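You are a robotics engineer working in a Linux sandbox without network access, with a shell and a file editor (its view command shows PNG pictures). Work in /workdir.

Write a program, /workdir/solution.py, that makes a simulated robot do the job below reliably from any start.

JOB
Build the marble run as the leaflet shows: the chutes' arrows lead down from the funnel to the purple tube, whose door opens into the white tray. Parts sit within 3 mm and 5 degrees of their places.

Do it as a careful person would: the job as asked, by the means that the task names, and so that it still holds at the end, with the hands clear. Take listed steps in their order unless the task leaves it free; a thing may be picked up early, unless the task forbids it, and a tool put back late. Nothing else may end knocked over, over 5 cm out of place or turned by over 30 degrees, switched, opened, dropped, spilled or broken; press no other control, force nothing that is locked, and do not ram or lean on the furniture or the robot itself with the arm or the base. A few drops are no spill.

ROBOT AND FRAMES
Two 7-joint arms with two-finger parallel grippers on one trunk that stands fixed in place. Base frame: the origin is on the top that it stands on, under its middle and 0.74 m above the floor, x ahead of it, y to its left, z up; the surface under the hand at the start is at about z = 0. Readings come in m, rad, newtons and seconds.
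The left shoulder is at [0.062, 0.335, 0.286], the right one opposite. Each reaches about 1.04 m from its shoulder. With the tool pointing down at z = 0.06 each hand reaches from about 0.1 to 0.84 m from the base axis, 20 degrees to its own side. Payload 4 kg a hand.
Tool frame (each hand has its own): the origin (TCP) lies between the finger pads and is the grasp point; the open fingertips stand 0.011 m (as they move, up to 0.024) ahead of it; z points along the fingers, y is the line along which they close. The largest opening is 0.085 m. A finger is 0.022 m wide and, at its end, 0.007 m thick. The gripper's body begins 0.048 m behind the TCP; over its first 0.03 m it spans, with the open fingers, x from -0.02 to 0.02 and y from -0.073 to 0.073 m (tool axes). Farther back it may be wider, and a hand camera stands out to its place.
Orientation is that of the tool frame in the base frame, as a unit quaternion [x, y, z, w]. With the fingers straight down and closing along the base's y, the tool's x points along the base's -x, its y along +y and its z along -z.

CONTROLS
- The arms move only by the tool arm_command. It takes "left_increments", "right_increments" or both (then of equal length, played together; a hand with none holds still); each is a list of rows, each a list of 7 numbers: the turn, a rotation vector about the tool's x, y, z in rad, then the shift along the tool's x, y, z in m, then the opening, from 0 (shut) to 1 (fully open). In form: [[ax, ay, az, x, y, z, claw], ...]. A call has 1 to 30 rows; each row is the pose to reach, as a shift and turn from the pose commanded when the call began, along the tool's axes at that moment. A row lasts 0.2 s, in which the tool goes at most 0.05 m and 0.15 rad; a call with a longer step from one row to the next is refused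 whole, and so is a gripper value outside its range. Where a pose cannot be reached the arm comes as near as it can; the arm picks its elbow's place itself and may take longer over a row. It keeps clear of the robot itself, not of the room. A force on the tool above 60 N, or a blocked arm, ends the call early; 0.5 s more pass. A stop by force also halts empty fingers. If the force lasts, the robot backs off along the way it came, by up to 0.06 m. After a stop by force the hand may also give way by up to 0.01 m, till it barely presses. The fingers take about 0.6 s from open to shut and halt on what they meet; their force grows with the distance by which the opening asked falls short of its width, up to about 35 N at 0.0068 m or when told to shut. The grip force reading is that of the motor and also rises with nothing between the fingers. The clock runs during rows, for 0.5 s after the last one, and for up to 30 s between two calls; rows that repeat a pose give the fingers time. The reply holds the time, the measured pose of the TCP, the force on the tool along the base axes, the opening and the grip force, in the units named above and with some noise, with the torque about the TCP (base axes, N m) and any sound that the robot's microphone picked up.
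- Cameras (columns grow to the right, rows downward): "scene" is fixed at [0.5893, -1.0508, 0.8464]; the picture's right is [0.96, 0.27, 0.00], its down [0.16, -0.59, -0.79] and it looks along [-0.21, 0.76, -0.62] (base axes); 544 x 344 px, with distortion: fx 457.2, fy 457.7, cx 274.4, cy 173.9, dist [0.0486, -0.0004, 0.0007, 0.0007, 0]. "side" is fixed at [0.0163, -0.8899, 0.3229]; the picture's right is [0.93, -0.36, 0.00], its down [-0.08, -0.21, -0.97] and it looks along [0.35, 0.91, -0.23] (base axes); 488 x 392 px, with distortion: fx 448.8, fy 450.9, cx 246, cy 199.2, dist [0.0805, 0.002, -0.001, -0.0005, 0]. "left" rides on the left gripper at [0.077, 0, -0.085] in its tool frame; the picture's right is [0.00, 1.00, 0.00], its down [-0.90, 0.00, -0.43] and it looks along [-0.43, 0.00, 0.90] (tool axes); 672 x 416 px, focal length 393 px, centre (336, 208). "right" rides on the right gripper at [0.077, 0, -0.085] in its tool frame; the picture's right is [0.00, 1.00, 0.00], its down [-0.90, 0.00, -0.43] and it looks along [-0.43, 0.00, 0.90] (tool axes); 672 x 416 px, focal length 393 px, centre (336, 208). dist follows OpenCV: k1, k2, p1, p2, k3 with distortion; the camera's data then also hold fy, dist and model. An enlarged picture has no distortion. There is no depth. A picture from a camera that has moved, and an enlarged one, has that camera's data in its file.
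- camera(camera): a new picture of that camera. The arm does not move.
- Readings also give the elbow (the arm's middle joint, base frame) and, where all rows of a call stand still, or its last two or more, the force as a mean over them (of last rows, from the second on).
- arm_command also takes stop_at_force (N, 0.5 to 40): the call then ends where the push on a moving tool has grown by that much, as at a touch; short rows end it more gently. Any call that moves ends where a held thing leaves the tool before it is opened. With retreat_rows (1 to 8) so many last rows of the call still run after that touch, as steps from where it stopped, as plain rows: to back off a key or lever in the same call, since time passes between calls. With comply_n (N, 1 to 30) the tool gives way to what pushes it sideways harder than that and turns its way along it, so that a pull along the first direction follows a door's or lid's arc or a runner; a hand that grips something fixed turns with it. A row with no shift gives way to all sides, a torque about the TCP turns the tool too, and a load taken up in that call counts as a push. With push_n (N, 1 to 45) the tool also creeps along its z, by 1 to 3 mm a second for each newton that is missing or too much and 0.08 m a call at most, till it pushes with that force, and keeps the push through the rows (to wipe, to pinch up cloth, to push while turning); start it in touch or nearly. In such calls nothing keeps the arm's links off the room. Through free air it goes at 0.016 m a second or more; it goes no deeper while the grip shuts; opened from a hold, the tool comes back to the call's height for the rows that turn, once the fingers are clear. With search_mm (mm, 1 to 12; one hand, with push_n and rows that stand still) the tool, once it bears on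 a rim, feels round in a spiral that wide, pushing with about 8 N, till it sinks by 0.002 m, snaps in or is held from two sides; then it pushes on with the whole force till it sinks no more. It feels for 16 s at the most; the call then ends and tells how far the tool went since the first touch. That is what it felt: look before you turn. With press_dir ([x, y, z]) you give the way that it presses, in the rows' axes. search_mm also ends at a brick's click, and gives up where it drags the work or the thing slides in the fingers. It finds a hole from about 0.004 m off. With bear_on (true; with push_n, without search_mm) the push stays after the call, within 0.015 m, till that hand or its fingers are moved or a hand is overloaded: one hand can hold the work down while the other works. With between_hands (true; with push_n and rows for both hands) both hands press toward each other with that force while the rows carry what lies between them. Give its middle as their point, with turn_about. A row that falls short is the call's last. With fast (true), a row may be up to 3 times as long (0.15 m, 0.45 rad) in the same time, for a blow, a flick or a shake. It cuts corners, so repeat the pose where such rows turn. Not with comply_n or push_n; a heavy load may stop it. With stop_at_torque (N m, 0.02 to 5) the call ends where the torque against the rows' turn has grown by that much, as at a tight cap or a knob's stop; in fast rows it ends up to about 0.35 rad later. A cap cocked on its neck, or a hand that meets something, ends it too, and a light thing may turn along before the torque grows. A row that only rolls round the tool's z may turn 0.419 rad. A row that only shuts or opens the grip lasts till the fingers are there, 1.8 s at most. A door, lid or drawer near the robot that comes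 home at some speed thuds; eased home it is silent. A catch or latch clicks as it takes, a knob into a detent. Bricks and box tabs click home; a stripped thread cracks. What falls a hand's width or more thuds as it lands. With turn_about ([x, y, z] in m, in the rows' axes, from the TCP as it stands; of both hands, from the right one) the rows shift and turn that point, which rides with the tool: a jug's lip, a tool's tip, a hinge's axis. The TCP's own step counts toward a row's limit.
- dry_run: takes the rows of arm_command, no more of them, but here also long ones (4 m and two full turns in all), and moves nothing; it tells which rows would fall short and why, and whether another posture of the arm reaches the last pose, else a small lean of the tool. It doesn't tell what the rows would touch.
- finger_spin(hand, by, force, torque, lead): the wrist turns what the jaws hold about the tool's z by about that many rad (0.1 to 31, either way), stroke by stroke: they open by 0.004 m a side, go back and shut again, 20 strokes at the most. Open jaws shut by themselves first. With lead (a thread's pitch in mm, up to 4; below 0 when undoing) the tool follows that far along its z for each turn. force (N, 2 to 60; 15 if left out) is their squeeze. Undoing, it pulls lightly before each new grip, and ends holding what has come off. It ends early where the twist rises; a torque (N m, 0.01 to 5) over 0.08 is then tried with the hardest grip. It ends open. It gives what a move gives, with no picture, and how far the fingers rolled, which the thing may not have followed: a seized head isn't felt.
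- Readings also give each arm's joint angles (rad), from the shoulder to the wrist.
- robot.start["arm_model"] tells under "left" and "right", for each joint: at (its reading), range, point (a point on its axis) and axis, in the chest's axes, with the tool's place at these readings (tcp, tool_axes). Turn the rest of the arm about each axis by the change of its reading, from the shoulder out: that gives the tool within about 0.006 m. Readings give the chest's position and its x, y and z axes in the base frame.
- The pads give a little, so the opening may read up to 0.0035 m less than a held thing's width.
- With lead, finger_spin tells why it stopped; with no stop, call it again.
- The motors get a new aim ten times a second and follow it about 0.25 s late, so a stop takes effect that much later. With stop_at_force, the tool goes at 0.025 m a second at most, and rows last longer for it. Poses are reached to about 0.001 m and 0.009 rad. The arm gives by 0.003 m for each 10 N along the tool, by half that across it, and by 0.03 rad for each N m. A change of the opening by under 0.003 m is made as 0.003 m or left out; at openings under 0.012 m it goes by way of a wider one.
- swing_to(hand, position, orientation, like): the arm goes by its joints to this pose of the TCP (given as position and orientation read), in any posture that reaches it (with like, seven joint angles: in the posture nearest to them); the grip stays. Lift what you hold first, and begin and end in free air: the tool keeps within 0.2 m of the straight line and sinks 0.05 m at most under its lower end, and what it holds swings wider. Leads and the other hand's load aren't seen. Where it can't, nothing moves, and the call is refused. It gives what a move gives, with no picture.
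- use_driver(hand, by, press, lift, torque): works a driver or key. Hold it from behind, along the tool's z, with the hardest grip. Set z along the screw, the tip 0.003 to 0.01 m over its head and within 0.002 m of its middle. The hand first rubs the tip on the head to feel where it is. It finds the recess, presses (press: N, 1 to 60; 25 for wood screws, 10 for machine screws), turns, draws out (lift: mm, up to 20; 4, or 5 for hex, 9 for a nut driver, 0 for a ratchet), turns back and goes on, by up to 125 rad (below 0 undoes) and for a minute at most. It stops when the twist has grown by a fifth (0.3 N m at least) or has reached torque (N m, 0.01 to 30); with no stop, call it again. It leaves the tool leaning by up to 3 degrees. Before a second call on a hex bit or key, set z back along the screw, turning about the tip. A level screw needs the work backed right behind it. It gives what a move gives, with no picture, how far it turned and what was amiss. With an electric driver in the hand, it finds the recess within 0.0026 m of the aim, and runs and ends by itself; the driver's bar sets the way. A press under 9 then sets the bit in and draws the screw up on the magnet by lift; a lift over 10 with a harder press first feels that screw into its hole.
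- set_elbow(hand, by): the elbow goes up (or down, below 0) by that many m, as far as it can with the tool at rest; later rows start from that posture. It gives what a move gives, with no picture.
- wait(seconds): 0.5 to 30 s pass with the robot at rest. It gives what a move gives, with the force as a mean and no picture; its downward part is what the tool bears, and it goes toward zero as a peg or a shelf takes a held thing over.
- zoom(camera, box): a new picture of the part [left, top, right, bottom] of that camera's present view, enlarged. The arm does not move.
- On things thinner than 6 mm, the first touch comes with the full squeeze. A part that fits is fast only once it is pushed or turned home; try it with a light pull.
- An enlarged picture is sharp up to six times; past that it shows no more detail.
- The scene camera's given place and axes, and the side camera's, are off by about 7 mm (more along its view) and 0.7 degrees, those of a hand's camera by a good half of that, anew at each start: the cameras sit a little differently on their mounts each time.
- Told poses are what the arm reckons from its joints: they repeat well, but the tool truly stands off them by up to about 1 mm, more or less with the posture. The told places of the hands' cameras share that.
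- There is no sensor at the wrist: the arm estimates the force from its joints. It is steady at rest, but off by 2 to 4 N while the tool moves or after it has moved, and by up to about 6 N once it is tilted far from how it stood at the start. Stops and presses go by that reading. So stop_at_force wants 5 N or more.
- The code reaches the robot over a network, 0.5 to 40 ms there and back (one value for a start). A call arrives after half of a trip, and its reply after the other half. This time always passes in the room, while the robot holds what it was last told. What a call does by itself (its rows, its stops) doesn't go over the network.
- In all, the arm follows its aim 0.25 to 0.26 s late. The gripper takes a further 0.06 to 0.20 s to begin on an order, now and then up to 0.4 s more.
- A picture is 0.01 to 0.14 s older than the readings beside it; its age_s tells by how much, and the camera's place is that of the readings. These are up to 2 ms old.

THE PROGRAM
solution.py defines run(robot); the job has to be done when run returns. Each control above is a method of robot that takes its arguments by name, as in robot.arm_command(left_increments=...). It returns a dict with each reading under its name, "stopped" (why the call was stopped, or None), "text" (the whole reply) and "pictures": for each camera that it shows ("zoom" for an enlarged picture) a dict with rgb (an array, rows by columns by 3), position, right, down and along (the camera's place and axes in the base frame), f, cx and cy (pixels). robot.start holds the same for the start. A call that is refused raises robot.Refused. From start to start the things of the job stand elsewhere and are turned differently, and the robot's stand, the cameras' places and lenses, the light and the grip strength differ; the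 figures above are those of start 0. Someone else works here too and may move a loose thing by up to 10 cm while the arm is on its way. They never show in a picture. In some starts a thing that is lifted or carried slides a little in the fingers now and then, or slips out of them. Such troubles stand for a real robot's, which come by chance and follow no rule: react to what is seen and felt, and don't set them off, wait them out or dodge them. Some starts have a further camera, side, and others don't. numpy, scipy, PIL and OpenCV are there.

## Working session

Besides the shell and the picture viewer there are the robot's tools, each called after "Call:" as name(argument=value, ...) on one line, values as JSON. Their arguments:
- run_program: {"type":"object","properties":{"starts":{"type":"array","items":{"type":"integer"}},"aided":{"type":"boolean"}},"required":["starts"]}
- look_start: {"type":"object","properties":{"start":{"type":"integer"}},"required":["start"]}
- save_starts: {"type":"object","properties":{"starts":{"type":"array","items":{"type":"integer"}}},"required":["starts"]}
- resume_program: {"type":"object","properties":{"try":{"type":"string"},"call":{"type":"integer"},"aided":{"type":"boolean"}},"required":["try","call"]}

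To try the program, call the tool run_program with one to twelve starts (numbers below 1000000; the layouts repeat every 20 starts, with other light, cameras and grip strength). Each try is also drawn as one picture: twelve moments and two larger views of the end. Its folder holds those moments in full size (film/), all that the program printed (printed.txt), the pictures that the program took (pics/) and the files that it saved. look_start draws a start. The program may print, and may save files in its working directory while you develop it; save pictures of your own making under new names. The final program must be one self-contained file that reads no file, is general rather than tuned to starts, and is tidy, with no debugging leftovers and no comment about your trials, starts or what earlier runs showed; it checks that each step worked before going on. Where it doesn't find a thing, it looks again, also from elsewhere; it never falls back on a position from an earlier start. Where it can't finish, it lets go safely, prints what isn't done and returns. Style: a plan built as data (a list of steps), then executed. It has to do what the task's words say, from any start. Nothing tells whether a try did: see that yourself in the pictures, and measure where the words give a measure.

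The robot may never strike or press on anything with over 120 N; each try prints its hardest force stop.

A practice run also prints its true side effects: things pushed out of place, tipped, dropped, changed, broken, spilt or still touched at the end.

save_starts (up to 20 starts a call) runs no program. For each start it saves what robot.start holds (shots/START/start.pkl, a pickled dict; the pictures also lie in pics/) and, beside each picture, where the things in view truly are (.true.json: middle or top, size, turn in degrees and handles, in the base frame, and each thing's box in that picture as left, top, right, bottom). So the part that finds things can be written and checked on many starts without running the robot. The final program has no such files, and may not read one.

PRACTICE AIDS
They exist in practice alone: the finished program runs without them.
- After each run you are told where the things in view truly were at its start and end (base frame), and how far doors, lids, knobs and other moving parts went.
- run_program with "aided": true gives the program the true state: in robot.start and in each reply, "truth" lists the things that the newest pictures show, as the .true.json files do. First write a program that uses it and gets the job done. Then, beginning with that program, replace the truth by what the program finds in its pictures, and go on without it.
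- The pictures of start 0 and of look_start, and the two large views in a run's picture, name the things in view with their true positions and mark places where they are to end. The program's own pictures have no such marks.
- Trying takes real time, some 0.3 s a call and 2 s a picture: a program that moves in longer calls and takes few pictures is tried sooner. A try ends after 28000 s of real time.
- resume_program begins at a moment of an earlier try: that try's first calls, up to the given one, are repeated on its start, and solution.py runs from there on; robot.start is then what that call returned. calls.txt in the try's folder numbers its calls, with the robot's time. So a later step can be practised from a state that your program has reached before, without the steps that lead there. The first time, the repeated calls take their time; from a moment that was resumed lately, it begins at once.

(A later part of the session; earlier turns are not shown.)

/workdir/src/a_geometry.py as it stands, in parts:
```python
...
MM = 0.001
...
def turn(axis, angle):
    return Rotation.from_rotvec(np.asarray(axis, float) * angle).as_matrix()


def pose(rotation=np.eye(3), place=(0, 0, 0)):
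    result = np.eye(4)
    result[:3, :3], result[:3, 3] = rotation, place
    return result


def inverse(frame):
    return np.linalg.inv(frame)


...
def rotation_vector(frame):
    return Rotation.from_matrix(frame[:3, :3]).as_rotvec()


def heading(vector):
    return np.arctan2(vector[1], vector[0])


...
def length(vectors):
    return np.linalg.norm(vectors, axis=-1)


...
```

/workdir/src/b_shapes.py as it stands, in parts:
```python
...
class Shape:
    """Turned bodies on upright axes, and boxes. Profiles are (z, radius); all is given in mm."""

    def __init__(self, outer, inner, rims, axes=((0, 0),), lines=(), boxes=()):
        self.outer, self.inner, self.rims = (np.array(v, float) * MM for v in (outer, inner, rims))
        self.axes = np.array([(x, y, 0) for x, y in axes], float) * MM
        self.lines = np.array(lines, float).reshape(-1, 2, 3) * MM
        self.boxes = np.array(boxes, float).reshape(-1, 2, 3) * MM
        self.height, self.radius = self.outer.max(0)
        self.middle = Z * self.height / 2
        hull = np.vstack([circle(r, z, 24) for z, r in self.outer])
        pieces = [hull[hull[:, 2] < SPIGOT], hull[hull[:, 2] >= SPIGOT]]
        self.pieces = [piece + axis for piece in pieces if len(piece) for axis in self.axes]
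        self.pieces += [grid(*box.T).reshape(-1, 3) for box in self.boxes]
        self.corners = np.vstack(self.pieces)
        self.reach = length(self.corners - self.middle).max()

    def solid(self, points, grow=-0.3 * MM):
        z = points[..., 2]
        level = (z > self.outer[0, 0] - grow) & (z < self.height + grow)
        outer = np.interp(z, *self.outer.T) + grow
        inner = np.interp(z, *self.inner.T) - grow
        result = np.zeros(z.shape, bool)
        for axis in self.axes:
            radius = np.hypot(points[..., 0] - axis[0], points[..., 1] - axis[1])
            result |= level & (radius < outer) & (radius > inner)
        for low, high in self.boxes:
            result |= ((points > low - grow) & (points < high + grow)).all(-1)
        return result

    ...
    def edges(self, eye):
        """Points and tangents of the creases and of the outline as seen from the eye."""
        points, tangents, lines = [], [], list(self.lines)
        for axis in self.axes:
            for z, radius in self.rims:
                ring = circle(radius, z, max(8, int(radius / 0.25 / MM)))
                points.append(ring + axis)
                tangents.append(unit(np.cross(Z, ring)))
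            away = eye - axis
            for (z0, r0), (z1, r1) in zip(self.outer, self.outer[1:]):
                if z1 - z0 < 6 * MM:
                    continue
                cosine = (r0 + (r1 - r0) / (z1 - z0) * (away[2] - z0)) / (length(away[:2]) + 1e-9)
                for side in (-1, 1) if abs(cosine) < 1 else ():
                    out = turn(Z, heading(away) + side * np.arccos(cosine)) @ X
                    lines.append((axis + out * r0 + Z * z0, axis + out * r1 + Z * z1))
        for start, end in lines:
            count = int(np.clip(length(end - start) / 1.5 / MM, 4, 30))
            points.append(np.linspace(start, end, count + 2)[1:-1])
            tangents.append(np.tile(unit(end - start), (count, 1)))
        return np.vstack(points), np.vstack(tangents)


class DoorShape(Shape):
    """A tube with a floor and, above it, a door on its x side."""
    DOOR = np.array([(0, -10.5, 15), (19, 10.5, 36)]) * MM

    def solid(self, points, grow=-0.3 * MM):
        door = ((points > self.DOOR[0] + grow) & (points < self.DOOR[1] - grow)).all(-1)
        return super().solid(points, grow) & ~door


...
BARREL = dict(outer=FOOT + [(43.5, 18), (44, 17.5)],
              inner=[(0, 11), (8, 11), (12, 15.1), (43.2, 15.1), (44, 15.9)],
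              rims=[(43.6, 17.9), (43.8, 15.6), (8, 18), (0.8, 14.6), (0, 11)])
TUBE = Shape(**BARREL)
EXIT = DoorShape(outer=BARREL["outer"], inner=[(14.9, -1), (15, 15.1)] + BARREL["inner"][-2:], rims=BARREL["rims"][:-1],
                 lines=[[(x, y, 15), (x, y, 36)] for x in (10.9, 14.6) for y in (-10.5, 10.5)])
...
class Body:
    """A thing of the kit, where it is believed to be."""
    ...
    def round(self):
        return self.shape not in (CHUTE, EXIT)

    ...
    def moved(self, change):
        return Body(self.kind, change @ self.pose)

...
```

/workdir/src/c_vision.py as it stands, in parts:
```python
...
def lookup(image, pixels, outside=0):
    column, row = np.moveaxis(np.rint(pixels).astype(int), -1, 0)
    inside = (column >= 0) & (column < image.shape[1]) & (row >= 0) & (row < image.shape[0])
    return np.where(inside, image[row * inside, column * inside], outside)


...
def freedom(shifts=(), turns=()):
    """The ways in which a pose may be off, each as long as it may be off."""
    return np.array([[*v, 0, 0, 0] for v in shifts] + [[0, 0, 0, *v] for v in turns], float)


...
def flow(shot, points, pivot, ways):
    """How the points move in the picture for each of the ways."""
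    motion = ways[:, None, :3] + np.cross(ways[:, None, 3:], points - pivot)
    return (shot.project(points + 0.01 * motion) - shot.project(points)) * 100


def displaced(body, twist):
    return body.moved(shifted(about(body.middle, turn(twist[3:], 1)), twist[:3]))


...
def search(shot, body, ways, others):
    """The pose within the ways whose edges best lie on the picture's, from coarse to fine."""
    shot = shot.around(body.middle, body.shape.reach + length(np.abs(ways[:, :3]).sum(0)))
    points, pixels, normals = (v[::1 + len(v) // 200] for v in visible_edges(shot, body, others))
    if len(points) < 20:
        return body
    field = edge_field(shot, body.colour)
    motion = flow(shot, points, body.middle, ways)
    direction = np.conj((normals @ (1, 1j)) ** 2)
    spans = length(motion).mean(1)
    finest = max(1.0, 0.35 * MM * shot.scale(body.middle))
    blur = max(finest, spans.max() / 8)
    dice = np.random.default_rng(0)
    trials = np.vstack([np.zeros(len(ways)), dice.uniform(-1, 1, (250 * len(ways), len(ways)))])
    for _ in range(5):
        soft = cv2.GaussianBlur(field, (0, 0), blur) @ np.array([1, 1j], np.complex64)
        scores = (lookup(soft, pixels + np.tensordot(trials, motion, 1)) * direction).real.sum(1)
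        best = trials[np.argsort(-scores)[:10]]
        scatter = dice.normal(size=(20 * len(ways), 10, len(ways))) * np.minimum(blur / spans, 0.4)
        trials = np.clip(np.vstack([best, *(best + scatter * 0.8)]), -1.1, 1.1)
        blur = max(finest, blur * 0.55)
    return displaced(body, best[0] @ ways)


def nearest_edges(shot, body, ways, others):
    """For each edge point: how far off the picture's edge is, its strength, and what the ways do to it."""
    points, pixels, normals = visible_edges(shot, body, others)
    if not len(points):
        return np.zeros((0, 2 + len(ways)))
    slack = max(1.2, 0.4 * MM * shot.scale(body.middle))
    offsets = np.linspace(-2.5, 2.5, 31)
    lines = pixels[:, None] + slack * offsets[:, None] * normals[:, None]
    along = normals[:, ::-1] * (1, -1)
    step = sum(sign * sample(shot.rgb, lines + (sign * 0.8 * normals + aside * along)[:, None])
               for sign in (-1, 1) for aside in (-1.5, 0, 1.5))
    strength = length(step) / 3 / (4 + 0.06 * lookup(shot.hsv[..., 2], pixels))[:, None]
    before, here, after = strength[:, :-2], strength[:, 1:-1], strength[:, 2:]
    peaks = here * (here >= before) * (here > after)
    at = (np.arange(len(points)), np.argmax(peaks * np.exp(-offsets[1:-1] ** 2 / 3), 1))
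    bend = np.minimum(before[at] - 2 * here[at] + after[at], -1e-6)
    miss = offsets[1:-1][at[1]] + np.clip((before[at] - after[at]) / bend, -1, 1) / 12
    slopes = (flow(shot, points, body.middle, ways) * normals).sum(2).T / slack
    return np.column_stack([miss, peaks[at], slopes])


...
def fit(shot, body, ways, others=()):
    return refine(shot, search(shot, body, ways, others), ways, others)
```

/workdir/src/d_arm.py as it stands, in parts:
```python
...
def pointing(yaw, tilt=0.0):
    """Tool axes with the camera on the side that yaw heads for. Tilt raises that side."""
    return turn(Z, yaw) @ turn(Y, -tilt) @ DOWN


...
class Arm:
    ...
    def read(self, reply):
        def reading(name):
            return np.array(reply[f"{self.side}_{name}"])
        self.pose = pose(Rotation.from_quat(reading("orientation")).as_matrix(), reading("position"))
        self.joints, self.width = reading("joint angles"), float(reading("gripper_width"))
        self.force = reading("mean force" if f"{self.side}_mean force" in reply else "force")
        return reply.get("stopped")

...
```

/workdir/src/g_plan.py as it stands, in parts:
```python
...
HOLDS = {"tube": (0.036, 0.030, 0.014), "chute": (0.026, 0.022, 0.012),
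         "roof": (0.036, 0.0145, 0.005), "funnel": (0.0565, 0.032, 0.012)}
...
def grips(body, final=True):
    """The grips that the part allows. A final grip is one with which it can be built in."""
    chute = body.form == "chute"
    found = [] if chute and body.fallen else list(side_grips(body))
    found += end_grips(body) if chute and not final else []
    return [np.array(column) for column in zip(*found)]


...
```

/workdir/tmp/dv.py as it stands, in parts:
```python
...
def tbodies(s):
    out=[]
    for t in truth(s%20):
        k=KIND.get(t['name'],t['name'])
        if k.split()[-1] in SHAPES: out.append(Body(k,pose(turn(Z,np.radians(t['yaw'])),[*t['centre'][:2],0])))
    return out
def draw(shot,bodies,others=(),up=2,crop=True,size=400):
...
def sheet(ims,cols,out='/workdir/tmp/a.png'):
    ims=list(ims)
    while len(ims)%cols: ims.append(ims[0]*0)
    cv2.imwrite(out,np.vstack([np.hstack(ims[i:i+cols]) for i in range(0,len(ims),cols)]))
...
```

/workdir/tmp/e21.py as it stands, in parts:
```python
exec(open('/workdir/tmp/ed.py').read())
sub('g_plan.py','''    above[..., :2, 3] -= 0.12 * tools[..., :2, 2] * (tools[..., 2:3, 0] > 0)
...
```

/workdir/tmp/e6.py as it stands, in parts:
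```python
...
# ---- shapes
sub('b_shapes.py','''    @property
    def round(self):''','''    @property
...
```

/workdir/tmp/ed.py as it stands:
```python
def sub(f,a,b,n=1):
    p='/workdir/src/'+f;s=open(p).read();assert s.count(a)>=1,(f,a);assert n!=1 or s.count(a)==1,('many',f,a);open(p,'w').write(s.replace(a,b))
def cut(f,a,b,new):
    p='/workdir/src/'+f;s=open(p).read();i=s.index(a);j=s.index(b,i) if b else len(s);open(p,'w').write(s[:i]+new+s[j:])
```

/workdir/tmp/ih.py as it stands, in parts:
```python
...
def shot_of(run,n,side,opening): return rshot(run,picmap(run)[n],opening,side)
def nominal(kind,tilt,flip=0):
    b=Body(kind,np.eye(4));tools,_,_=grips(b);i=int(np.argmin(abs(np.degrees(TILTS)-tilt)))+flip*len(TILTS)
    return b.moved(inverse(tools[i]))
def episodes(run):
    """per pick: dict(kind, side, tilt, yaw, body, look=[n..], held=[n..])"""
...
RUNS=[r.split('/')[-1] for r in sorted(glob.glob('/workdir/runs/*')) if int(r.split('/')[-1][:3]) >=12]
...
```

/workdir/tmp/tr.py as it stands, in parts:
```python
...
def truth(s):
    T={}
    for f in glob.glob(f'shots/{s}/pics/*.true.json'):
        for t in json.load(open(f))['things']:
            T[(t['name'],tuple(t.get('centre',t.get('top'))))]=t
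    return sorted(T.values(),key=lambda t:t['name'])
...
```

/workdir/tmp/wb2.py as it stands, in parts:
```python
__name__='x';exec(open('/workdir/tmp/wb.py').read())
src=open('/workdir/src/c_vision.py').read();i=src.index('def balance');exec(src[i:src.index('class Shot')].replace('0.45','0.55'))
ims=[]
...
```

```bash
cd /workdir/tmp && cat > ev.py <<'E'
from ih import *
from multiprocessing import Pool
def one(e):
    out=[];b0=nominal(e['kind'],e['tilt'],e['flip'] if 'chute' in e['kind'] else 0)
    if 'purple' in e['kind']:
        b=Body(e['kind'],pose(turn(Z,np.radians(e['byaw']))));T=grips(b)[0];A=pointing(np.radians(e['yaw']),np.radians(e['tilt']))
        b0=b.moved(inverse(T[np.abs(T[:,:3,:3]-A).sum((1,2)).argmin()]))
    for n in e['held'][:3]:
        shot=shot_of(e['run'],n,e['side'],e['w']);held=b0.moved(shot.tool)
        across, axis = shot.tool[:3, 1], held.pose[:3, 2];ahead = np.cross(across, axis)
        spin = [axis * {CHUTE: 0.03, EXIT: 0.2}[held.shape]] if not held.round else []
        sl=fit(shot,held,freedom([ahead * 0.007, across * 0.003, axis * 0.007], [across * 0.15] + spin))
        un=fit(shot, held, freedom([ahead * 0.003, across * 0.003, axis * 0.0007], [across * 0.006] + spin))
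        d=(sl.body.pose-held.pose)[:3,3]/MM;r=np.degrees(rotation_vector(sl.body.pose@inverse(held.pose)))
        out.append([d@ahead,d@across,d@axis,r@across,r@axis,sl.support,un.support])
    return out
if __name__=='__main__':
    E=[e for r in RUNS for e in episodes(r) if sys.argv[1] in e['kind'] and abs(e['w']-HOLDS[e['kind'].split()[1]][0])<.002 and e['held'] and e['lean']<1]
    R=Pool(2).map(one,E)
    for e,o in zip(E,R):
        if len(sys.argv)>2 and np.abs(np.array(o)[:,2:4]).max()<float(sys.argv[2]): continue
        print(e['run'][4:],e['kind'][:3],int(e['tilt']),e['flip'],e['held'][0],' | '.join('%4.1f %4.1f %4.1f p%4.1f y%4.1f %.2f %.2f'%tuple(v) for v in o))
    A=np.vstack(R);print(np.median(A,0),np.percentile(np.abs(A),[50,90],axis=0))
E
python3 ev.py chute | tail -2; cat > e22.py <<'E'
exec(open('/workdir/tmp/ed.py').read())
f='b_shapes.py'
sub(f,'''    """Turned bodies on upright axes, and boxes. Profiles are (z, radius); all is given in mm."""

    def __init__(self, outer, inner, rims, axes=((0, 0),), lines=(), boxes=()):''','''    """Turned bodies on upright axes, less doors, plus boxes. Profiles are (z, radius); all is given in mm."""

    def __init__(self, outer, inner, rims, axes=((0, 0),), lines=(), boxes=(), doors=()):''')
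sub(f,'''        self.lines = np.array(lines, float).reshape(-1, 2, 3) * MM
        self.boxes = np.array(boxes, float).reshape(-1, 2, 3) * MM
''','''        self.lines, self.boxes, self.doors = (np.reshape(v, (-1, 2, 3)) * MM for v in (lines, boxes, doors))
''')
sub(f,'''        for low, high in self.boxes:
            result |=''','''        for low, high in self.doors:
            result &= ~((points > low + grow) & (points < high - grow)).all(-1)
        for low, high in self.boxes:
            result |=''')
cut(f,'class DoorShape','FOOT =','')
cut(f,'EXIT = DoorShape','RIM = ','''EXIT = Shape(outer=BARREL["outer"], inner=[(14.9, -1), (15, 15.1)] + BARREL["inner"][-2:], rims=BARREL["rims"][:-1],
             lines=[[(x, y, 15), (x, y, 36)] for x in (10.9, 14.6) for y in (-10.5, 10.5)],
             doors=[[(0, -10.5, 15), (19, 10.5, 36)]])
SLOPE = -0.067
ARROW = [(-28.3, -2.6), (3.9, -2.6), (3.9, -8.2), (28.3, 0), (3.9, 8.2), (3.9, 2.6), (-28.3, 2.6), (-28.3, -2.6)]
CHUTE = Shape(**BARREL, axes=[(-55, 0), (55, 0)],
              lines=[[(x, y, z + SLOPE * x) for x in (-40, 40)] for y in (-13, 13) for z in (12.5, 29.5)]
              + [[(x, y, 14.2 + SLOPE * x) for x, y in ends] for ends in zip(ARROW, ARROW[1:])],
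              boxes=[[(-40, -13, 10.5), (40, 13, 12)], [(-67, -12, 14), (-43, 12, 17)],
                     [(-42, -13, 14), (42, -10, 27)], [(-42, 10, 14), (42, 13, 27)]],
              doors=[[(-55, -10.5, 12), (55, 10.5, 33)]])
''')
sub(f,'length(end - start) / 1.5 / MM, 4, 30','length(end - start) / 1.5 / MM, 10, 30')
E
python3 e22.py; python3 ev.py chute
```

```text
[-0.53 -0.17 -0.32  0.07 -0.02  0.78  0.78] [[1.1  0.28 1.   0.6  0.15 0.78 0.78]
 [2.52 0.75 3.38 3.42 0.45 0.85 0.87]]
start1 gre 0 0 118 -1.0  0.1  0.2 p-0.2 y 0.2 0.89 0.88 | -1.0  0.1  0.2 p-0.2 y 0.2 0.93 0.89 | -1.0  0.1  0.2 p-0.2 y 0.2 0.88 0.85
start1 blu -24 1 156 -1.3  0.1  0.8 p 0.1 y-0.1 0.81 0.82 | -1.2  0.1  0.8 p 0.0 y-0.1 0.80 0.80 | -1.1  0.1  0.7 p 0.0 y-0.0 0.81 0.82
start1 ora 0 1 195 -1.3  0.2  0.4 p 0.2 y 0.1 0.88 0.88 | -1.3  0.1  0.4 p 0.2 y 0.1 0.88 0.87 | -1.3  0.2  0.4 p 0.2 y 0.1 0.88 0.87
start1 red -12 0 250 -0.0  0.1 -0.6 p-0.1 y 0.2 0.72 0.70 |  0.4  0.2 -0.9 p-0.2 y 0.0 0.73 0.75 | -0.2  0.2 -0.5 p 0.0 y-0.1 0.79 0.78
start11 gre -12 0 123 -0.1 -0.0 -0.0 p 0.3 y-0.3 0.77 0.78 | -0.2 -0.0  0.0 p 0.3 y-0.3 0.75 0.73 | -0.1 -0.0 -0.1 p 0.4 y-0.3 0.78 0.72
start11 blu -24 0 158 -1.2 -0.0  0.4 p 0.1 y-0.2 0.81 0.81 | -1.0  0.0  0.3 p 0.0 y-0.2 0.78 0.77 | -1.0 -0.0  0.4 p 0.1 y-0.3 0.81 0.78
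start11 ora 0 1 195 -1.2 -0.0  0.7 p 0.0 y 0.4 0.83 0.84 | -1.1 -0.1  0.6 p-0.1 y 0.4 0.87 0.87 | -1.2 -0.1  0.6 p-0.0 y 0.4 0.88 0.87
start11 red -24 0 251 -1.1  0.1 -0.2 p 0.3 y-0.0 0.81 0.80 | -1.1 -0.0 -0.2 p 0.2 y-0.0 0.80 0.78 | -0.9  0.0 -0.2 p 0.2 y-0.1 0.79 0.81
start2 gre 0 1 144 -1.4 -0.5 -0.6 p 0.0 y 0.3 0.88 0.86 | -1.4 -0.5 -0.6 p 0.0 y 0.3 0.87 0.85 | -1.3 -0.5 -0.6 p 0.0 y 0.3 0.85 0.86
start2 blu -24 1 181 -1.4 -0.5 -0.6 p-0.1 y-0.2 0.84 0.87 | -1.2 -0.4 -0.7 p-0.1 y-0.1 0.77 0.78 | -1.1 -0.5 -0.8 p-0.1 y-0.1 0.82 0.82
start2 ora 0 0 220 -0.8 -0.5  0.1 p-0.6 y 0.2 0.82 0.90 | -0.9 -0.5  0.4 p-0.5 y-0.0 0.89 0.93 | -1.1 -0.4  0.6 p-0.4 y 0.0 0.90 0.90
start2 red 0 0 290 -0.3 -0.2  0.2 p-0.2 y-0.2 0.91 0.89 | -0.1 -0.2  0.0 p-0.3 y-0.2 0.92 0.93 | -0.1 -0.3  0.1 p-0.3 y-0.2 0.93 0.92
start15 gre 24 1 169 -2.2 -0.2 -1.4 p 2.7 y-0.2 0.66 0.78 | -0.6 -0.2  0.2 p-0.3 y-0.0 0.87 0.85 | -0.5 -0.3  0.2 p-0.4 y-0.1 0.79 0.80
start15 blu 0 0 229 -1.1 -0.2 -0.5 p 0.1 y-0.1 0.90 0.86 | -1.1 -0.2 -0.5 p 0.2 y-0.1 0.88 0.87 | -1.0 -0.2 -0.5 p 0.1 y-0.1 0.89 0.86
start15 ora 0 1 306 -0.1 -0.2 -0.3 p-0.4 y-0.1 0.93 0.93 | -0.1 -0.1 -0.3 p-0.4 y-0.1 0.93 0.93 | -0.1 -0.2 -0.3 p-0.4 y-0.1 0.93 0.93
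start15 red -24 0 373 -0.5 -0.3 -0.1 p-0.2 y-0.2 0.76 0.77 | -0.5 -0.3 -0.1 p-0.2 y-0.1 0.76 0.79 | -0.4 -0.2 -0.2 p-0.2 y-0.1 0.79 0.80
start17 gre 0 0 124 -0.5 -0.6 -0.6 p 0.2 y-0.0 0.73 0.65 | -0.9 -0.6 -0.1 p 0.3 y-0.1 0.81 0.70 | -0.6 -0.6 -0.6 p 0.4 y-0.1 0.75 0.81
start17 blu -45 1 168  0.3  0.2 -2.2 p 0.6 y 0.8 0.85 0.83 |  0.9  0.1 -1.2 p-0.5 y 0.7 0.90 0.87 |  0.8 -0.3 -1.3 p-0.5 y 0.3 0.80 0.82
start17 ora -12 1 217 -1.5 -0.7  0.2 p 0.1 y-0.0 0.86 0.86 | -1.4 -0.7 -0.1 p 0.4 y 0.0 0.80 0.84 | -2.0 -0.7 -3.2 p 1.7 y 0.1 0.79 0.52
start17 red -12 1 297  2.2 -0.8 -8.0 p-1.6 y 0.3 0.41 0.31 | -7.5 -0.8 -7.4 p 4.3 y 0.6 0.46 0.35 | -1.5 -0.5 -7.7 p-0.6 y-0.5 0.43 0.31
start65 gre -12 0 134 -1.2 -0.0 -0.7 p 0.6 y-0.1 0.75 0.80 | -1.2 -0.1 -0.7 p 0.5 y-0.2 0.74 0.81 | -1.2 -0.1 -0.6 p 0.3 y-0.2 0.83 0.83
start65 blu 0 0 193  0.8 -0.0 -2.2 p-1.3 y-0.2 0.76 0.86 | -0.1 -0.1 -0.8 p-0.1 y-0.2 0.86 0.86 | -0.1 -0.1 -0.8 p-0.2 y-0.2 0.85 0.87
start65 ora 0 1 240 -0.5 -0.1  0.3 p 0.2 y-0.3 0.90 0.91 | -0.4 -0.1  0.2 p 0.1 y-0.3 0.87 0.87 | -0.4 -0.1  0.3 p 0.2 y-0.2 0.88 0.88
start65 red 0 0 305  0.1 -0.0 -0.5 p-0.2 y 0.1 0.91 0.88
start65 red 0 1 320 -0.2 -0.1  0.1 p-0.0 y-0.1 0.85 0.84 | -0.2 -0.1  0.1 p 0.0 y-0.0 0.85 0.82 | -0.1 -0.1  0.0 p-0.1 y-0.1 0.78 0.79
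start66 gre -24 1 139 -1.7 -0.2 -0.3 p 0.1 y 0.1 0.82 0.82 | -1.7 -0.3 -0.3 p 0.1 y 0.1 0.83 0.83 | -1.6 -0.3 -0.3 p 0.1 y 0.1 0.80 0.81
start66 blu -12 1 213 -0.4 -0.3 -0.3 p 0.4 y 0.0 0.79 0.81 | -0.3 -0.3 -0.1 p 0.0 y 0.0 0.87 0.86 | -0.4 -0.3 -0.2 p 0.4 y 0.0 0.81 0.81
start66 ora 0 0 255 -0.2 -0.2  0.3 p-0.4 y-0.1 0.91 0.90 | -0.2 -0.2  0.3 p-0.4 y-0.1 0.91 0.90 | -0.2 -0.2  0.2 p-0.4 y-0.1 0.90 0.89
start66 red -24 1 319 -0.1 -0.2 -0.3 p 0.0 y-0.3 0.84 0.84 |  0.1 -0.2 -0.4 p 0.0 y-0.3 0.80 0.80 |  0.1 -0.2 -0.4 p-0.0 y-0.3 0.83 0.82
start89 gre 0 1 136 -0.9 -0.2  0.7 p-0.1 y 0.1 0.91 0.91 | -0.9 -0.2  0.7 p-0.2 y 0.0 0.91 0.91 | -0.8 -0.2  0.6 p-0.2 y 0.1 0.84 0.87
start89 blu -36 1 183 -0.3  0.0 -0.2 p 0.1 y 0.1 0.78 0.77
start89 blu 0 0 198  0.2  0.6  1.5 p-0.3 y 0.2 0.93 0.90 |  0.2  0.6  1.5 p-0.3 y 0.2 0.90 0.90 |  0.2  0.6  1.5 p-0.3 y 0.2 0.93 0.91
start89 ora 0 0 244 -1.0 -0.2 -0.2 p-0.0 y-0.3 0.90 0.87 | -0.7 -0.2 -0.5 p-0.2 y-0.3 0.84 0.86 | -1.0 -0.2 -0.2 p-0.1 y-0.3 0.87 0.86
start89 red 0 1 309  0.1  0.6  1.0 p 0.1 y 0.1 0.93 0.94 |  0.2  0.6  1.0 p 0.0 y 0.0 0.92 0.92 |  0.1  0.6  1.1 p 0.1 y 0.1 0.92 0.92
[-0.64 -0.18 -0.12  0.01 -0.06  0.84  0.85] [[0.84 0.2  0.43 0.19 0.13 0.84 0.85]
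 [1.39 0.6  1.34 0.52 0.32 0.92 0.91]]
```

```bash
cd /workdir/tmp && for k in yellow purple roof funnel; do echo $k; python3 ev.py $k 1.8; done
```

```text
yellow
start1 yel 0 1 78  1.8  0.1 -2.6 p 1.5 y-0.0 0.74 0.82 |  0.9  0.3 -0.1 p 0.3 y 0.0 0.84 0.82 |  0.8  0.3 -0.1 p 0.5 y-0.0 0.84 0.83
start1 yel 0 1 98  0.9 -0.0 -3.2 p 1.7 y 0.0 0.82 0.82 |  0.9 -0.0 -3.2 p 1.7 y-0.0 0.78 0.78 |  0.8  0.0 -3.1 p 1.8 y-0.0 0.80 0.83
start1 yel 0 1 136  0.3  0.3 -0.5 p 1.2 y 0.0 0.87 0.82 |  1.3  0.2 -3.0 p 1.7 y 0.0 0.72 0.83 |  0.2  0.3 -0.6 p 1.3 y 0.0 0.87 0.84
start1 yel -12 1 176  1.6  0.4 -2.3 p 1.8 y-0.0 0.74 0.83 |  1.7  0.4 -2.3 p 1.8 y-0.0 0.75 0.85 |  1.4  0.3 -2.1 p 2.0 y 0.0 0.74 0.89
start11 yel 0 1 85  0.9  0.6 -3.1 p 2.0 y-0.0 0.83 0.90 |  0.9  0.5 -3.2 p 2.0 y 0.0 0.81 0.87 |  0.9  0.6 -3.2 p 2.2 y-0.0 0.80 0.86
start11 yel 0 1 103  1.5  0.6 -2.5 p 1.4 y 0.0 0.78 0.86 |  1.4  0.7 -2.5 p 1.4 y 0.0 0.76 0.87 |  1.4  0.6 -2.5 p 1.4 y 0.0 0.77 0.87
start11 yel 0 0 176 -0.7  0.1  0.2 p 1.0 y 0.0 0.88 0.87 |  0.3 -0.1 -2.5 p 1.9 y 0.0 0.84 0.80 | -0.8  0.1  0.2 p 1.1 y-0.0 0.85 0.83
start11 yel 0 1 213 -0.2  0.1 -3.2 p 2.3 y 0.0 0.78 0.85 | -0.9  0.1 -0.6 p 1.2 y-0.0 0.90 0.85 | -0.1 -0.1 -3.3 p 2.3 y-0.0 0.84 0.87
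start15 yel 0 1 146  2.0  0.5 -3.1 p 1.5 y 0.0 0.84 0.88 |  2.0  0.5 -3.2 p 1.4 y-0.0 0.78 0.83 |  2.0  0.5 -3.1 p 1.5 y-0.0 0.83 0.89
start15 yel 0 0 192  0.8 -0.2 -3.5 p 1.5 y 0.0 0.79 0.77 |  0.8 -0.3 -3.6 p 1.7 y 0.0 0.81 0.78 | -0.6 -0.1 -0.6 p 0.8 y 0.0 0.82 0.77
start15 yel 0 0 282  0.9 -0.3 -3.8 p 1.4 y-0.0 0.82 0.91 |  0.9 -0.3 -3.9 p 1.5 y-0.0 0.82 0.79 |  0.8 -0.3 -3.8 p 1.4 y-0.0 0.83 0.91
start17 yel 0 1 80 -0.7 -0.6 -0.5 p 1.0 y-0.0 0.86 0.82 | -0.7 -0.6 -0.4 p 1.0 y-0.0 0.88 0.85 |  0.6 -0.7 -3.3 p 2.0 y 0.0 0.80 0.80
start17 yel 0 1 101 -0.4 -0.6  0.0 p 0.9 y-0.0 0.87 0.85 |  0.6 -0.6 -2.6 p 1.8 y 0.0 0.83 0.87 | -0.5 -0.6  0.1 p 0.9 y 0.0 0.89 0.87
start17 yel 0 0 192  1.3  0.8 -3.3 p 1.6 y 0.0 0.79 0.84 |  1.1  0.8 -3.2 p 1.6 y 0.0 0.73 0.82 |  1.0  0.6 -2.9 p 1.3 y 0.0 0.78 0.85
start17 yel 0 1 254  0.8 -0.6 -3.1 p 1.4 y-0.0 0.80 0.86 |  0.6 -0.5 -2.9 p 1.3 y 0.0 0.83 0.84 |  0.7 -0.6 -3.1 p 1.4 y 0.0 0.80 0.85
start65 yel 0 0 109 -0.2 -0.1 -0.5 p 0.9 y-0.0 0.83 0.73 |  0.9  0.1 -3.2 p 1.7 y-0.0 0.77 0.74 | -0.2 -0.1 -0.5 p 1.0 y-0.0 0.83 0.73
start65 yel 0 0 156  1.1  0.3 -4.2 p 1.6 y-0.0 0.81 0.77 |  0.8  0.2 -4.0 p 1.9 y 0.0 0.76 0.84 | -0.4 -0.0 -1.0 p 1.0 y-0.0 0.81 0.81
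start65 yel -12 1 262  1.3 -0.2 -2.0 p 1.1 y-0.0 0.73 0.79 |  1.4 -0.1 -2.1 p 1.6 y-0.0 0.76 0.77 |  1.3 -0.2 -2.0 p 1.4 y-0.0 0.70 0.80
start66 yel 0 0 92  0.0  0.0 -0.0 p 0.8 y 0.0 0.79 0.76 |  1.3 -0.1 -3.1 p 1.6 y 0.0 0.78 0.82 |  1.3 -0.1 -3.1 p 1.7 y 0.0 0.77 0.80
start66 yel 0 1 234 -0.6 -0.3 -0.5 p 0.9 y-0.0 0.90 0.93 |  0.8 -0.3 -3.7 p 1.7 y-0.0 0.79 0.90 |  0.6 -0.3 -3.5 p 1.8 y 0.0 0.82 0.94
start66 yel -12 1 276 -0.2 -0.2 -0.3 p-0.3 y 0.0 0.89 0.88 |  0.8 -0.4 -2.2 p 0.9 y 0.0 0.71 0.84 | -0.4 -0.2 -0.2 p-0.2 y 0.0 0.90 0.89
start89 yel 0 0 88  0.0 -0.1 -2.8 p 1.7 y-0.0 0.80 0.75 |  0.0 -0.1 -2.8 p 1.5 y-0.0 0.78 0.77 | -0.0 -0.1 -2.7 p 1.7 y 0.0 0.79 0.78
start89 yel 0 0 110 -0.0 -0.0 -2.7 p 2.0 y-0.0 0.73 0.80 | -0.0 -0.0 -2.6 p 2.0 y-0.0 0.75 0.80 |  0.0 -0.1 -2.7 p 2.0 y-0.0 0.77 0.80
start89 yel 0 1 161  1.4  0.4 -2.7 p 1.8 y 0.0 0.83 0.92 |  1.3  0.5 -2.7 p 1.7 y-0.0 0.84 0.86 |  1.3  0.4 -2.6 p 1.8 y 0.0 0.82 0.89
start89 yel 0 1 221  0.2  0.6 -0.3 p 1.1 y-0.0 0.90 0.86 |  0.1  0.7 -0.3 p 1.2 y-0.0 0.91 0.82 |  1.2  0.5 -3.1 p 2.1 y 0.0 0.87 0.86
[ 0.59 -0.07 -0.74  1.14 -0.    0.83  0.85] [[0.71 0.24 0.74 1.14 0.   0.83 0.85]
 [1.41 0.63 3.23 1.87 0.   0.9  0.92]]
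purple
start17 pur 0 0 59 -1.7 -0.6  0.6 p 0.7 y 2.0 0.89 0.89 | -0.6 -0.6 -2.1 p 1.7 y 1.8 0.84 0.92 | -1.8 -0.6  0.6 p 0.8 y 2.1 0.89 0.89
start65 pur 0 0 65  0.8  0.1 -3.5 p 1.5 y-5.7 0.71 0.79 |  0.8  0.1 -3.5 p 1.5 y-5.3 0.70 0.91 | -0.4 -0.0 -0.6 p 0.8 y 1.2 0.90 0.91
start89 pur 0 0 65  0.9 -0.0 -2.3 p 0.9 y 2.9 0.85 0.81 |  0.9 -0.1 -2.3 p 0.9 y 3.1 0.82 0.85 |  0.9 -0.1 -2.3 p 0.9 y 3.2 0.84 0.83
[ 0.13 -0.02 -0.58  0.84  0.04  0.88  0.87] [[0.38 0.25 0.59 0.84 2.02 0.88 0.87]
 [0.9  0.6  2.33 1.43 5.46 0.92 0.91]]
roof
start65 pin 0 0 341 -0.1 -0.0 -0.1 p 0.7 y 0.0 0.88 0.82 |  0.2 -0.1 -0.3 p 0.0 y-0.0 0.86 0.85 | -0.5 -0.1  0.1 p 1.9 y-0.0 0.77 0.79
start89 pin 0 1 331  0.3 -0.2 -0.9 p-2.7 y 0.0 0.79 0.72 | -0.9 -0.2  0.0 p 0.7 y 0.0 0.78 0.76 | -0.8 -0.1  0.1 p 0.1 y 0.0 0.74 0.75
[-0.18 -0.18 -0.22  0.32  0.    0.84  0.82] [[0.5  0.23 0.3  0.35 0.   0.84 0.82]
 [0.87 0.64 0.68 0.73 0.   0.92 0.87]]
funnel
[-0.86 -0.19  0.94 -0.03  0.    0.79  0.82] [[0.86 0.21 0.94 0.16 0.   0.79 0.82]
 [1.84 0.69 1.41 0.31 0.   0.87 0.89]]
```

```bash
cd /workdir/tmp && cat > tv.py <<'E'
from ih import *
ims=[]
for run,n,kind in [('018_start89',88,'yellow tube'),('018_start65',65,'purple tube')]:
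    e=[e for e in episodes(run) if n in e['held']][0]
    shot=shot_of(run,n,e['side'],e['w']);b0=nominal(kind,0)
    if 'purple' in e['kind']:
        b=Body(e['kind'],pose(turn(Z,np.radians(e['byaw']))));T=grips(b)[0];A=pointing(np.radians(e['yaw']),np.radians(e['tilt']))
        b0=b.moved(inverse(T[np.abs(T[:,:3,:3]-A).sum((1,2)).argmin()]))
    held=b0.moved(shot.tool)
    across, axis = shot.tool[:3, 1], held.pose[:3, 2];ahead = np.cross(across, axis)
    spin = [axis * {CHUTE: 0.03, EXIT: 0.2}[held.shape]] if not held.round else []
    sl=fit(shot,held,freedom([ahead * 0.007, across * 0.003, axis * 0.007], [across * 0.15] + spin))
    un=fit(shot, held, freedom([ahead * 0.003, across * 0.003, axis * 0.0007], [across * 0.006] + spin))
    ims+=[draw(shot,[un.body],up=4,size=600),draw(shot,[sl.body],up=4,size=600)];print(shot.focal)
sheet(ims,2)
E
python3 tv.py
```

```text
610.6
649.4
```

View /workdir/tmp/a.png

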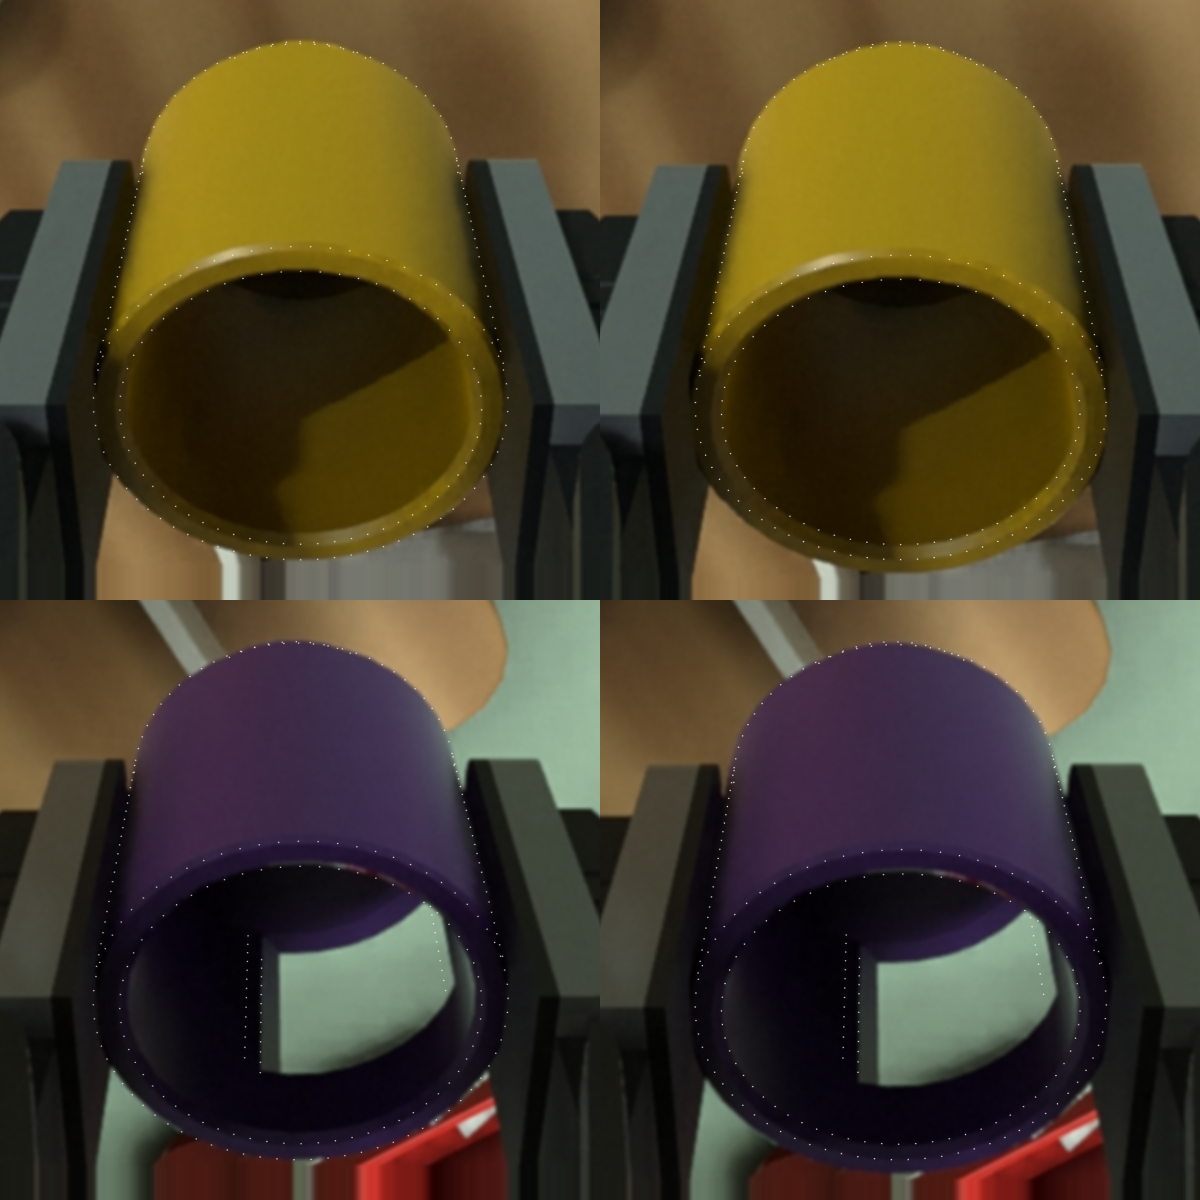

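```bash
cd /workdir/tmp && cat > e23.py <<'E'
exec(open('/workdir/tmp/ed.py').read())
f='c_vision.py'
cut(f,'''    for _ in range(5):
        soft =''','def nearest_edges','''
    def ranked(trials):
        scores = (lookup(soft, pixels + np.tensordot(trials, motion, 1)) * direction).real.sum(1)
        return trials[np.argsort(-scores)]

    for _ in range(5):
        soft = cv2.GaussianBlur(field, (0, 0), blur) @ np.array([1, 1j], np.complex64)
        best = ranked(trials)[:10]
        scatter = dice.normal(size=(20 * len(ways), 10, len(ways))) * np.minimum(blur / spans, 0.4)
        trials = np.clip(np.vstack([best, *(best + 0.8 * scatter @ modes)]), -1.1, 1.1)
        blur = max(finest, blur * 0.55)
    return displaced(body, best[0] @ ways)


''')
sub(f,'''    motion = flow(shot, points, body.middle, ways)
''','''    motion = flow(shot, points, body.middle, ways)
    _, spans, modes = np.linalg.svd((motion * normals).sum(2).T / np.sqrt(len(points)), full_matrices=False)
''')
sub(f,'''    spans = length(motion).mean(1)
''','')
sub(f,'spans.max() / 8','spans.max() / 6')
E
cp -r ../src ../tmp/src_bak1; python3 e23.py; for k in yellow purple chute; do echo $k; python3 ev.py $k 1.8 > o.txt; wc -l < o.txt; tail -2 o.txt; done
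sed -i 's/rims=\[(43.6, 17.9), (43.8, 15.6), /rims=[(43.6, 17.9), (43.2, 15.1), /' ../src/b_shapes.py;  for k in yellow purple chute; do echo $k; python3 ev.py $k 1.8 > o.txt; wc -l < o.txt; tail -2 o.txt; done
```

```text
yellow
27
[ 0.59 -0.04 -0.83  1.14 -0.    0.83  0.85] [[0.72 0.23 0.83 1.14 0.   0.83 0.85]
 [1.42 0.63 3.23 1.9  0.   0.89 0.92]]
purple
5
[ 0.25  0.02 -0.75  0.92  0.03  0.86  0.86] [[0.61 0.25 0.75 0.95 1.89 0.86 0.86]
 [1.2  0.58 3.   1.58 5.46 0.91 0.91]]
chute
7
[-0.49 -0.19 -0.17  0.   -0.06  0.84  0.84] [[0.81 0.21 0.44 0.17 0.12 0.84 0.84]
 [1.39 0.61 1.43 0.53 0.34 0.91 0.91]]
yellow
5
[ 0.12 -0.05 -0.62  0.64 -0.    0.87  0.85] [[0.46 0.25 0.62 0.64 0.   0.87 0.85]
 [1.1  0.65 1.13 1.24 0.   0.92 0.91]]
purple
3
[ 0.17 -0.03 -0.14  0.43  0.1   0.89  0.87] [[0.32 0.32 0.28 0.45 2.17 0.89 0.87]
 [1.61 0.63 1.22 0.83 5.32 0.93 0.91]]
chute
5
[-0.52 -0.19 -0.28 -0.16 -0.03  0.87  0.87] [[0.74 0.2  0.41 0.21 0.12 0.87 0.87]
 [1.21 0.61 1.21 0.53 0.32 0.92 0.93]]
```

```bash
cd /workdir/tmp && python3 ev.py purple; python3 ev.py yellow 1.8; python3 ev.py chute 1.8; python3 - <<'E'
from ih import *
for r in RUNS:
    s=int(r.split('start')[1]);t=[b for b in tbodies(s) if b.colour=='purple']
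    print(r,[np.degrees(heading(b.pose[:,0])).round(1) for b in t],[(e['byaw'],e['yaw']) for e in episodes(r) if 'purple' in e['kind']])
E
```

```text
start1 pur -12 0 59  0.4  0.3 -1.1 p 0.6 y-5.0 0.82 0.84 |  0.2  0.4 -1.1 p 1.2 y-5.2 0.89 0.82 |  0.2  0.4 -1.0 p 0.8 y-5.4 0.83 0.87
start11 pur 0 0 67  1.1  0.5 -0.1 p-0.5 y 0.1 0.86 0.82 |  1.0  0.5 -0.2 p 0.0 y 0.1 0.82 0.80 |  1.0  0.5 -0.2 p-0.0 y 0.2 0.81 0.81
start2 pur 0 0 87  0.1 -0.2 -1.2 p 0.8 y-0.9 0.91 0.88 |  0.1 -0.2 -1.2 p 0.8 y-0.9 0.93 0.88 |  0.1 -0.2 -1.1 p 0.8 y-0.9 0.93 0.89
start15 pur -12 0 101  0.4  0.6 -0.1 p 0.1 y 4.2 0.88 0.88 |  0.5  0.6 -0.1 p-0.1 y 4.4 0.89 0.89 |  0.4  0.6 -0.0 p-0.1 y 4.3 0.91 0.91
start17 pur 0 0 59 -1.6 -0.6  0.4 p 0.4 y 2.2 0.93 0.91 | -1.6 -0.6  0.4 p 0.4 y 2.2 0.92 0.91 | -1.7 -0.6  0.3 p 0.7 y 2.2 0.94 0.85
start65 pur 0 0 65  2.0  0.3 -6.6 p 2.4 y-6.2 0.56 0.86 |  1.1  0.3 -1.8 p-0.1 y 0.3 0.71 0.87 | -0.3 -0.0 -0.7 p 0.3 y 1.3 0.88 0.88
start66 pur 0 0 71  0.2 -0.0 -0.1 p 0.7 y-0.0 0.91 0.91 |  0.1 -0.1 -0.1 p 0.7 y 0.1 0.94 0.89 |  0.1 -0.0 -0.1 p 0.8 y 0.1 0.93 0.90
start89 pur 0 0 65 -0.0 -0.2  0.2 p-0.3 y 3.4 0.80 0.84 | -0.1 -0.1  0.1 p 0.1 y-6.8 0.74 0.86 | -0.0 -0.2  0.2 p-0.3 y 3.4 0.80 0.79
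[ 0.17 -0.03 -0.14  0.43  0.1   0.89  0.87] [[0.32 0.32 0.28 0.45 2.17 0.89 0.87]
 [1.61 0.63 1.22 0.83 5.32 0.93 0.91]]
start11 yel 0 1 85  0.1  0.6 -0.8 p 0.6 y 0.0 0.90 0.90 |  0.1  0.5 -0.8 p 0.8 y 0.0 0.85 0.90 |  0.8  0.5 -3.0 p 1.9 y-0.0 0.71 0.86
start17 yel 0 1 254 -0.2 -0.6 -0.6 p 0.4 y-0.0 0.89 0.89 | -0.3 -0.6 -0.7 p 0.5 y-0.0 0.86 0.85 |  0.6 -0.8 -3.0 p 1.2 y 0.0 0.69 0.82
start89 yel 0 1 161  1.3  0.3 -2.5 p 1.6 y 0.0 0.71 0.86 |  1.3  0.3 -2.5 p 1.5 y-0.0 0.67 0.83 |  1.2  0.3 -2.4 p 1.5 y 0.0 0.68 0.85
[ 0.12 -0.05 -0.62  0.64 -0.    0.87  0.85] [[0.46 0.25 0.62 0.64 0.   0.87 0.85]
 [1.1  0.65 1.13 1.24 0.   0.92 0.91]]
start17 blu -45 1 168  0.3 -0.5 -2.0 p 0.4 y 0.0 0.84 0.80 |  0.9 -0.9 -1.2 p-0.5 y-0.4 0.90 0.86 |  0.8  0.8 -1.2 p-0.5 y 1.4 0.80 0.83
start17 ora -12 1 217 -1.4 -0.7  0.0 p 0.0 y-0.0 0.85 0.86 | -1.2 -0.7 -0.1 p 0.0 y 0.0 0.89 0.89 | -1.8 -0.7 -3.3 p 1.3 y 0.1 0.86 0.58
start17 red -12 1 297  3.3 -0.7 -8.3 p-4.2 y 0.3 0.43 0.32 |  3.4 -0.7 -9.1 p-3.5 y 0.4 0.39 0.36 | -2.8 -0.5 -7.7 p 0.3 y-0.7 0.45 0.32
[-0.52 -0.19 -0.28 -0.16 -0.03  0.87  0.87] [[0.74 0.2  0.41 0.21 0.12 0.87 0.87]
 [1.21 0.61 1.21 0.53 0.32 0.92 0.93]]
012_start1 [] [(158.1, -22.0)]
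012_start11 [] [(-2.5, 178.0)]
012_start2 [] [(-2.5, 163.0)]
012_start7 [] []
013_start15 [] [(48.1, -103.0)]
013_start17 [] []
018_start17 [] [(-136.5, 29.0)]
018_start65 [] [(20.6, 172.0)]
018_start66 [] [(168.4, 3.0)]
018_start89 [] [(-91.9, 59.0)]
```

```bash
cd /workdir && cat tmp/tr.py | head -20; sed -i "s#'shots/#'/workdir/shots/#; s#f'shots/#f'/workdir/shots/#" tmp/tr.py; cd tmp; cat > tv.py <<'E'
from ih import *
ims=[]
for run in RUNS:
  for e in [e for e in episodes(run) if 'purple' in e['kind']]:
    s=int(run.split('start')[1]);print(run,[np.degrees(heading(b.pose[:,0])).round(1) for b in tbodies(s) if b.colour=='purple'],e['byaw'])
    n=e['held'][-1]
    shot=shot_of(run,n,e['side'],e['w'])
    b=Body(e['kind'],pose(turn(Z,np.radians(e['byaw']))));T=grips(b)[0];A=pointing(np.radians(e['yaw']),np.radians(e['tilt']))
    b0=b.moved(inverse(T[np.abs(T[:,:3,:3]-A).sum((1,2)).argmin()]))
    held=b0.moved(shot.tool)
    across, axis = shot.tool[:3, 1], held.pose[:3, 2];ahead = np.cross(across, axis)
    spin = [axis * {CHUTE: 0.03, EXIT: 0.2}[held.shape]] if not held.round else []
    un=fit(shot, held, freedom([ahead * 0.003, across * 0.003, axis * 0.0007], [across * 0.006] + spin))
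    ims+=[draw(shot,[un.body],up=2,size=410)]
sheet(ims,4)
E
python3 tv.py
```

```text
import json,glob,pickle
def truth(s):
    T={}
    for f in glob.glob(f'shots/{s}/pics/*.true.json'):
        for t in json.load(open(f))['things']:
            T[(t['name'],tuple(t.get('centre',t.get('top'))))]=t
    return sorted(T.values(),key=lambda t:t['name'])
if __name__=='__main__':
  for s in range(20):
    d=pickle.load(open(f'shots/{s}/start.pkl','rb'))
    print('==',s,d['left_position'],d['right_position'],d['chest position'],list(d['pictures']))
    print('; '.join(f"{t['name'].replace('marble run ','').replace(' tube','').replace(' turret roof','').replace(' chute','C')} {t['centre'][0]:.2f},{t['centre'][1]:.2f}"+(f" y{t['yaw']:.0f}" if any(k in t['name'] for k in ('base','leaflet','chute')) else '')+(f" T{t['tilt']}" if t['tilt'] else '') for t in truth(s)))
012_start1 [np.float64(153.0)] 158.1
012_start11 [np.float64(-2.0)] -2.5
012_start2 [np.float64(-3.0)] -2.5
013_start15 [np.float64(51.0)] 48.1
018_start17 [np.float64(-134.0)] -136.5
018_start65 [np.float64(22.0)] 20.6
018_start66 [np.float64(168.0)] 168.4
018_start89 [np.float64(-88.0)] -91.9
```

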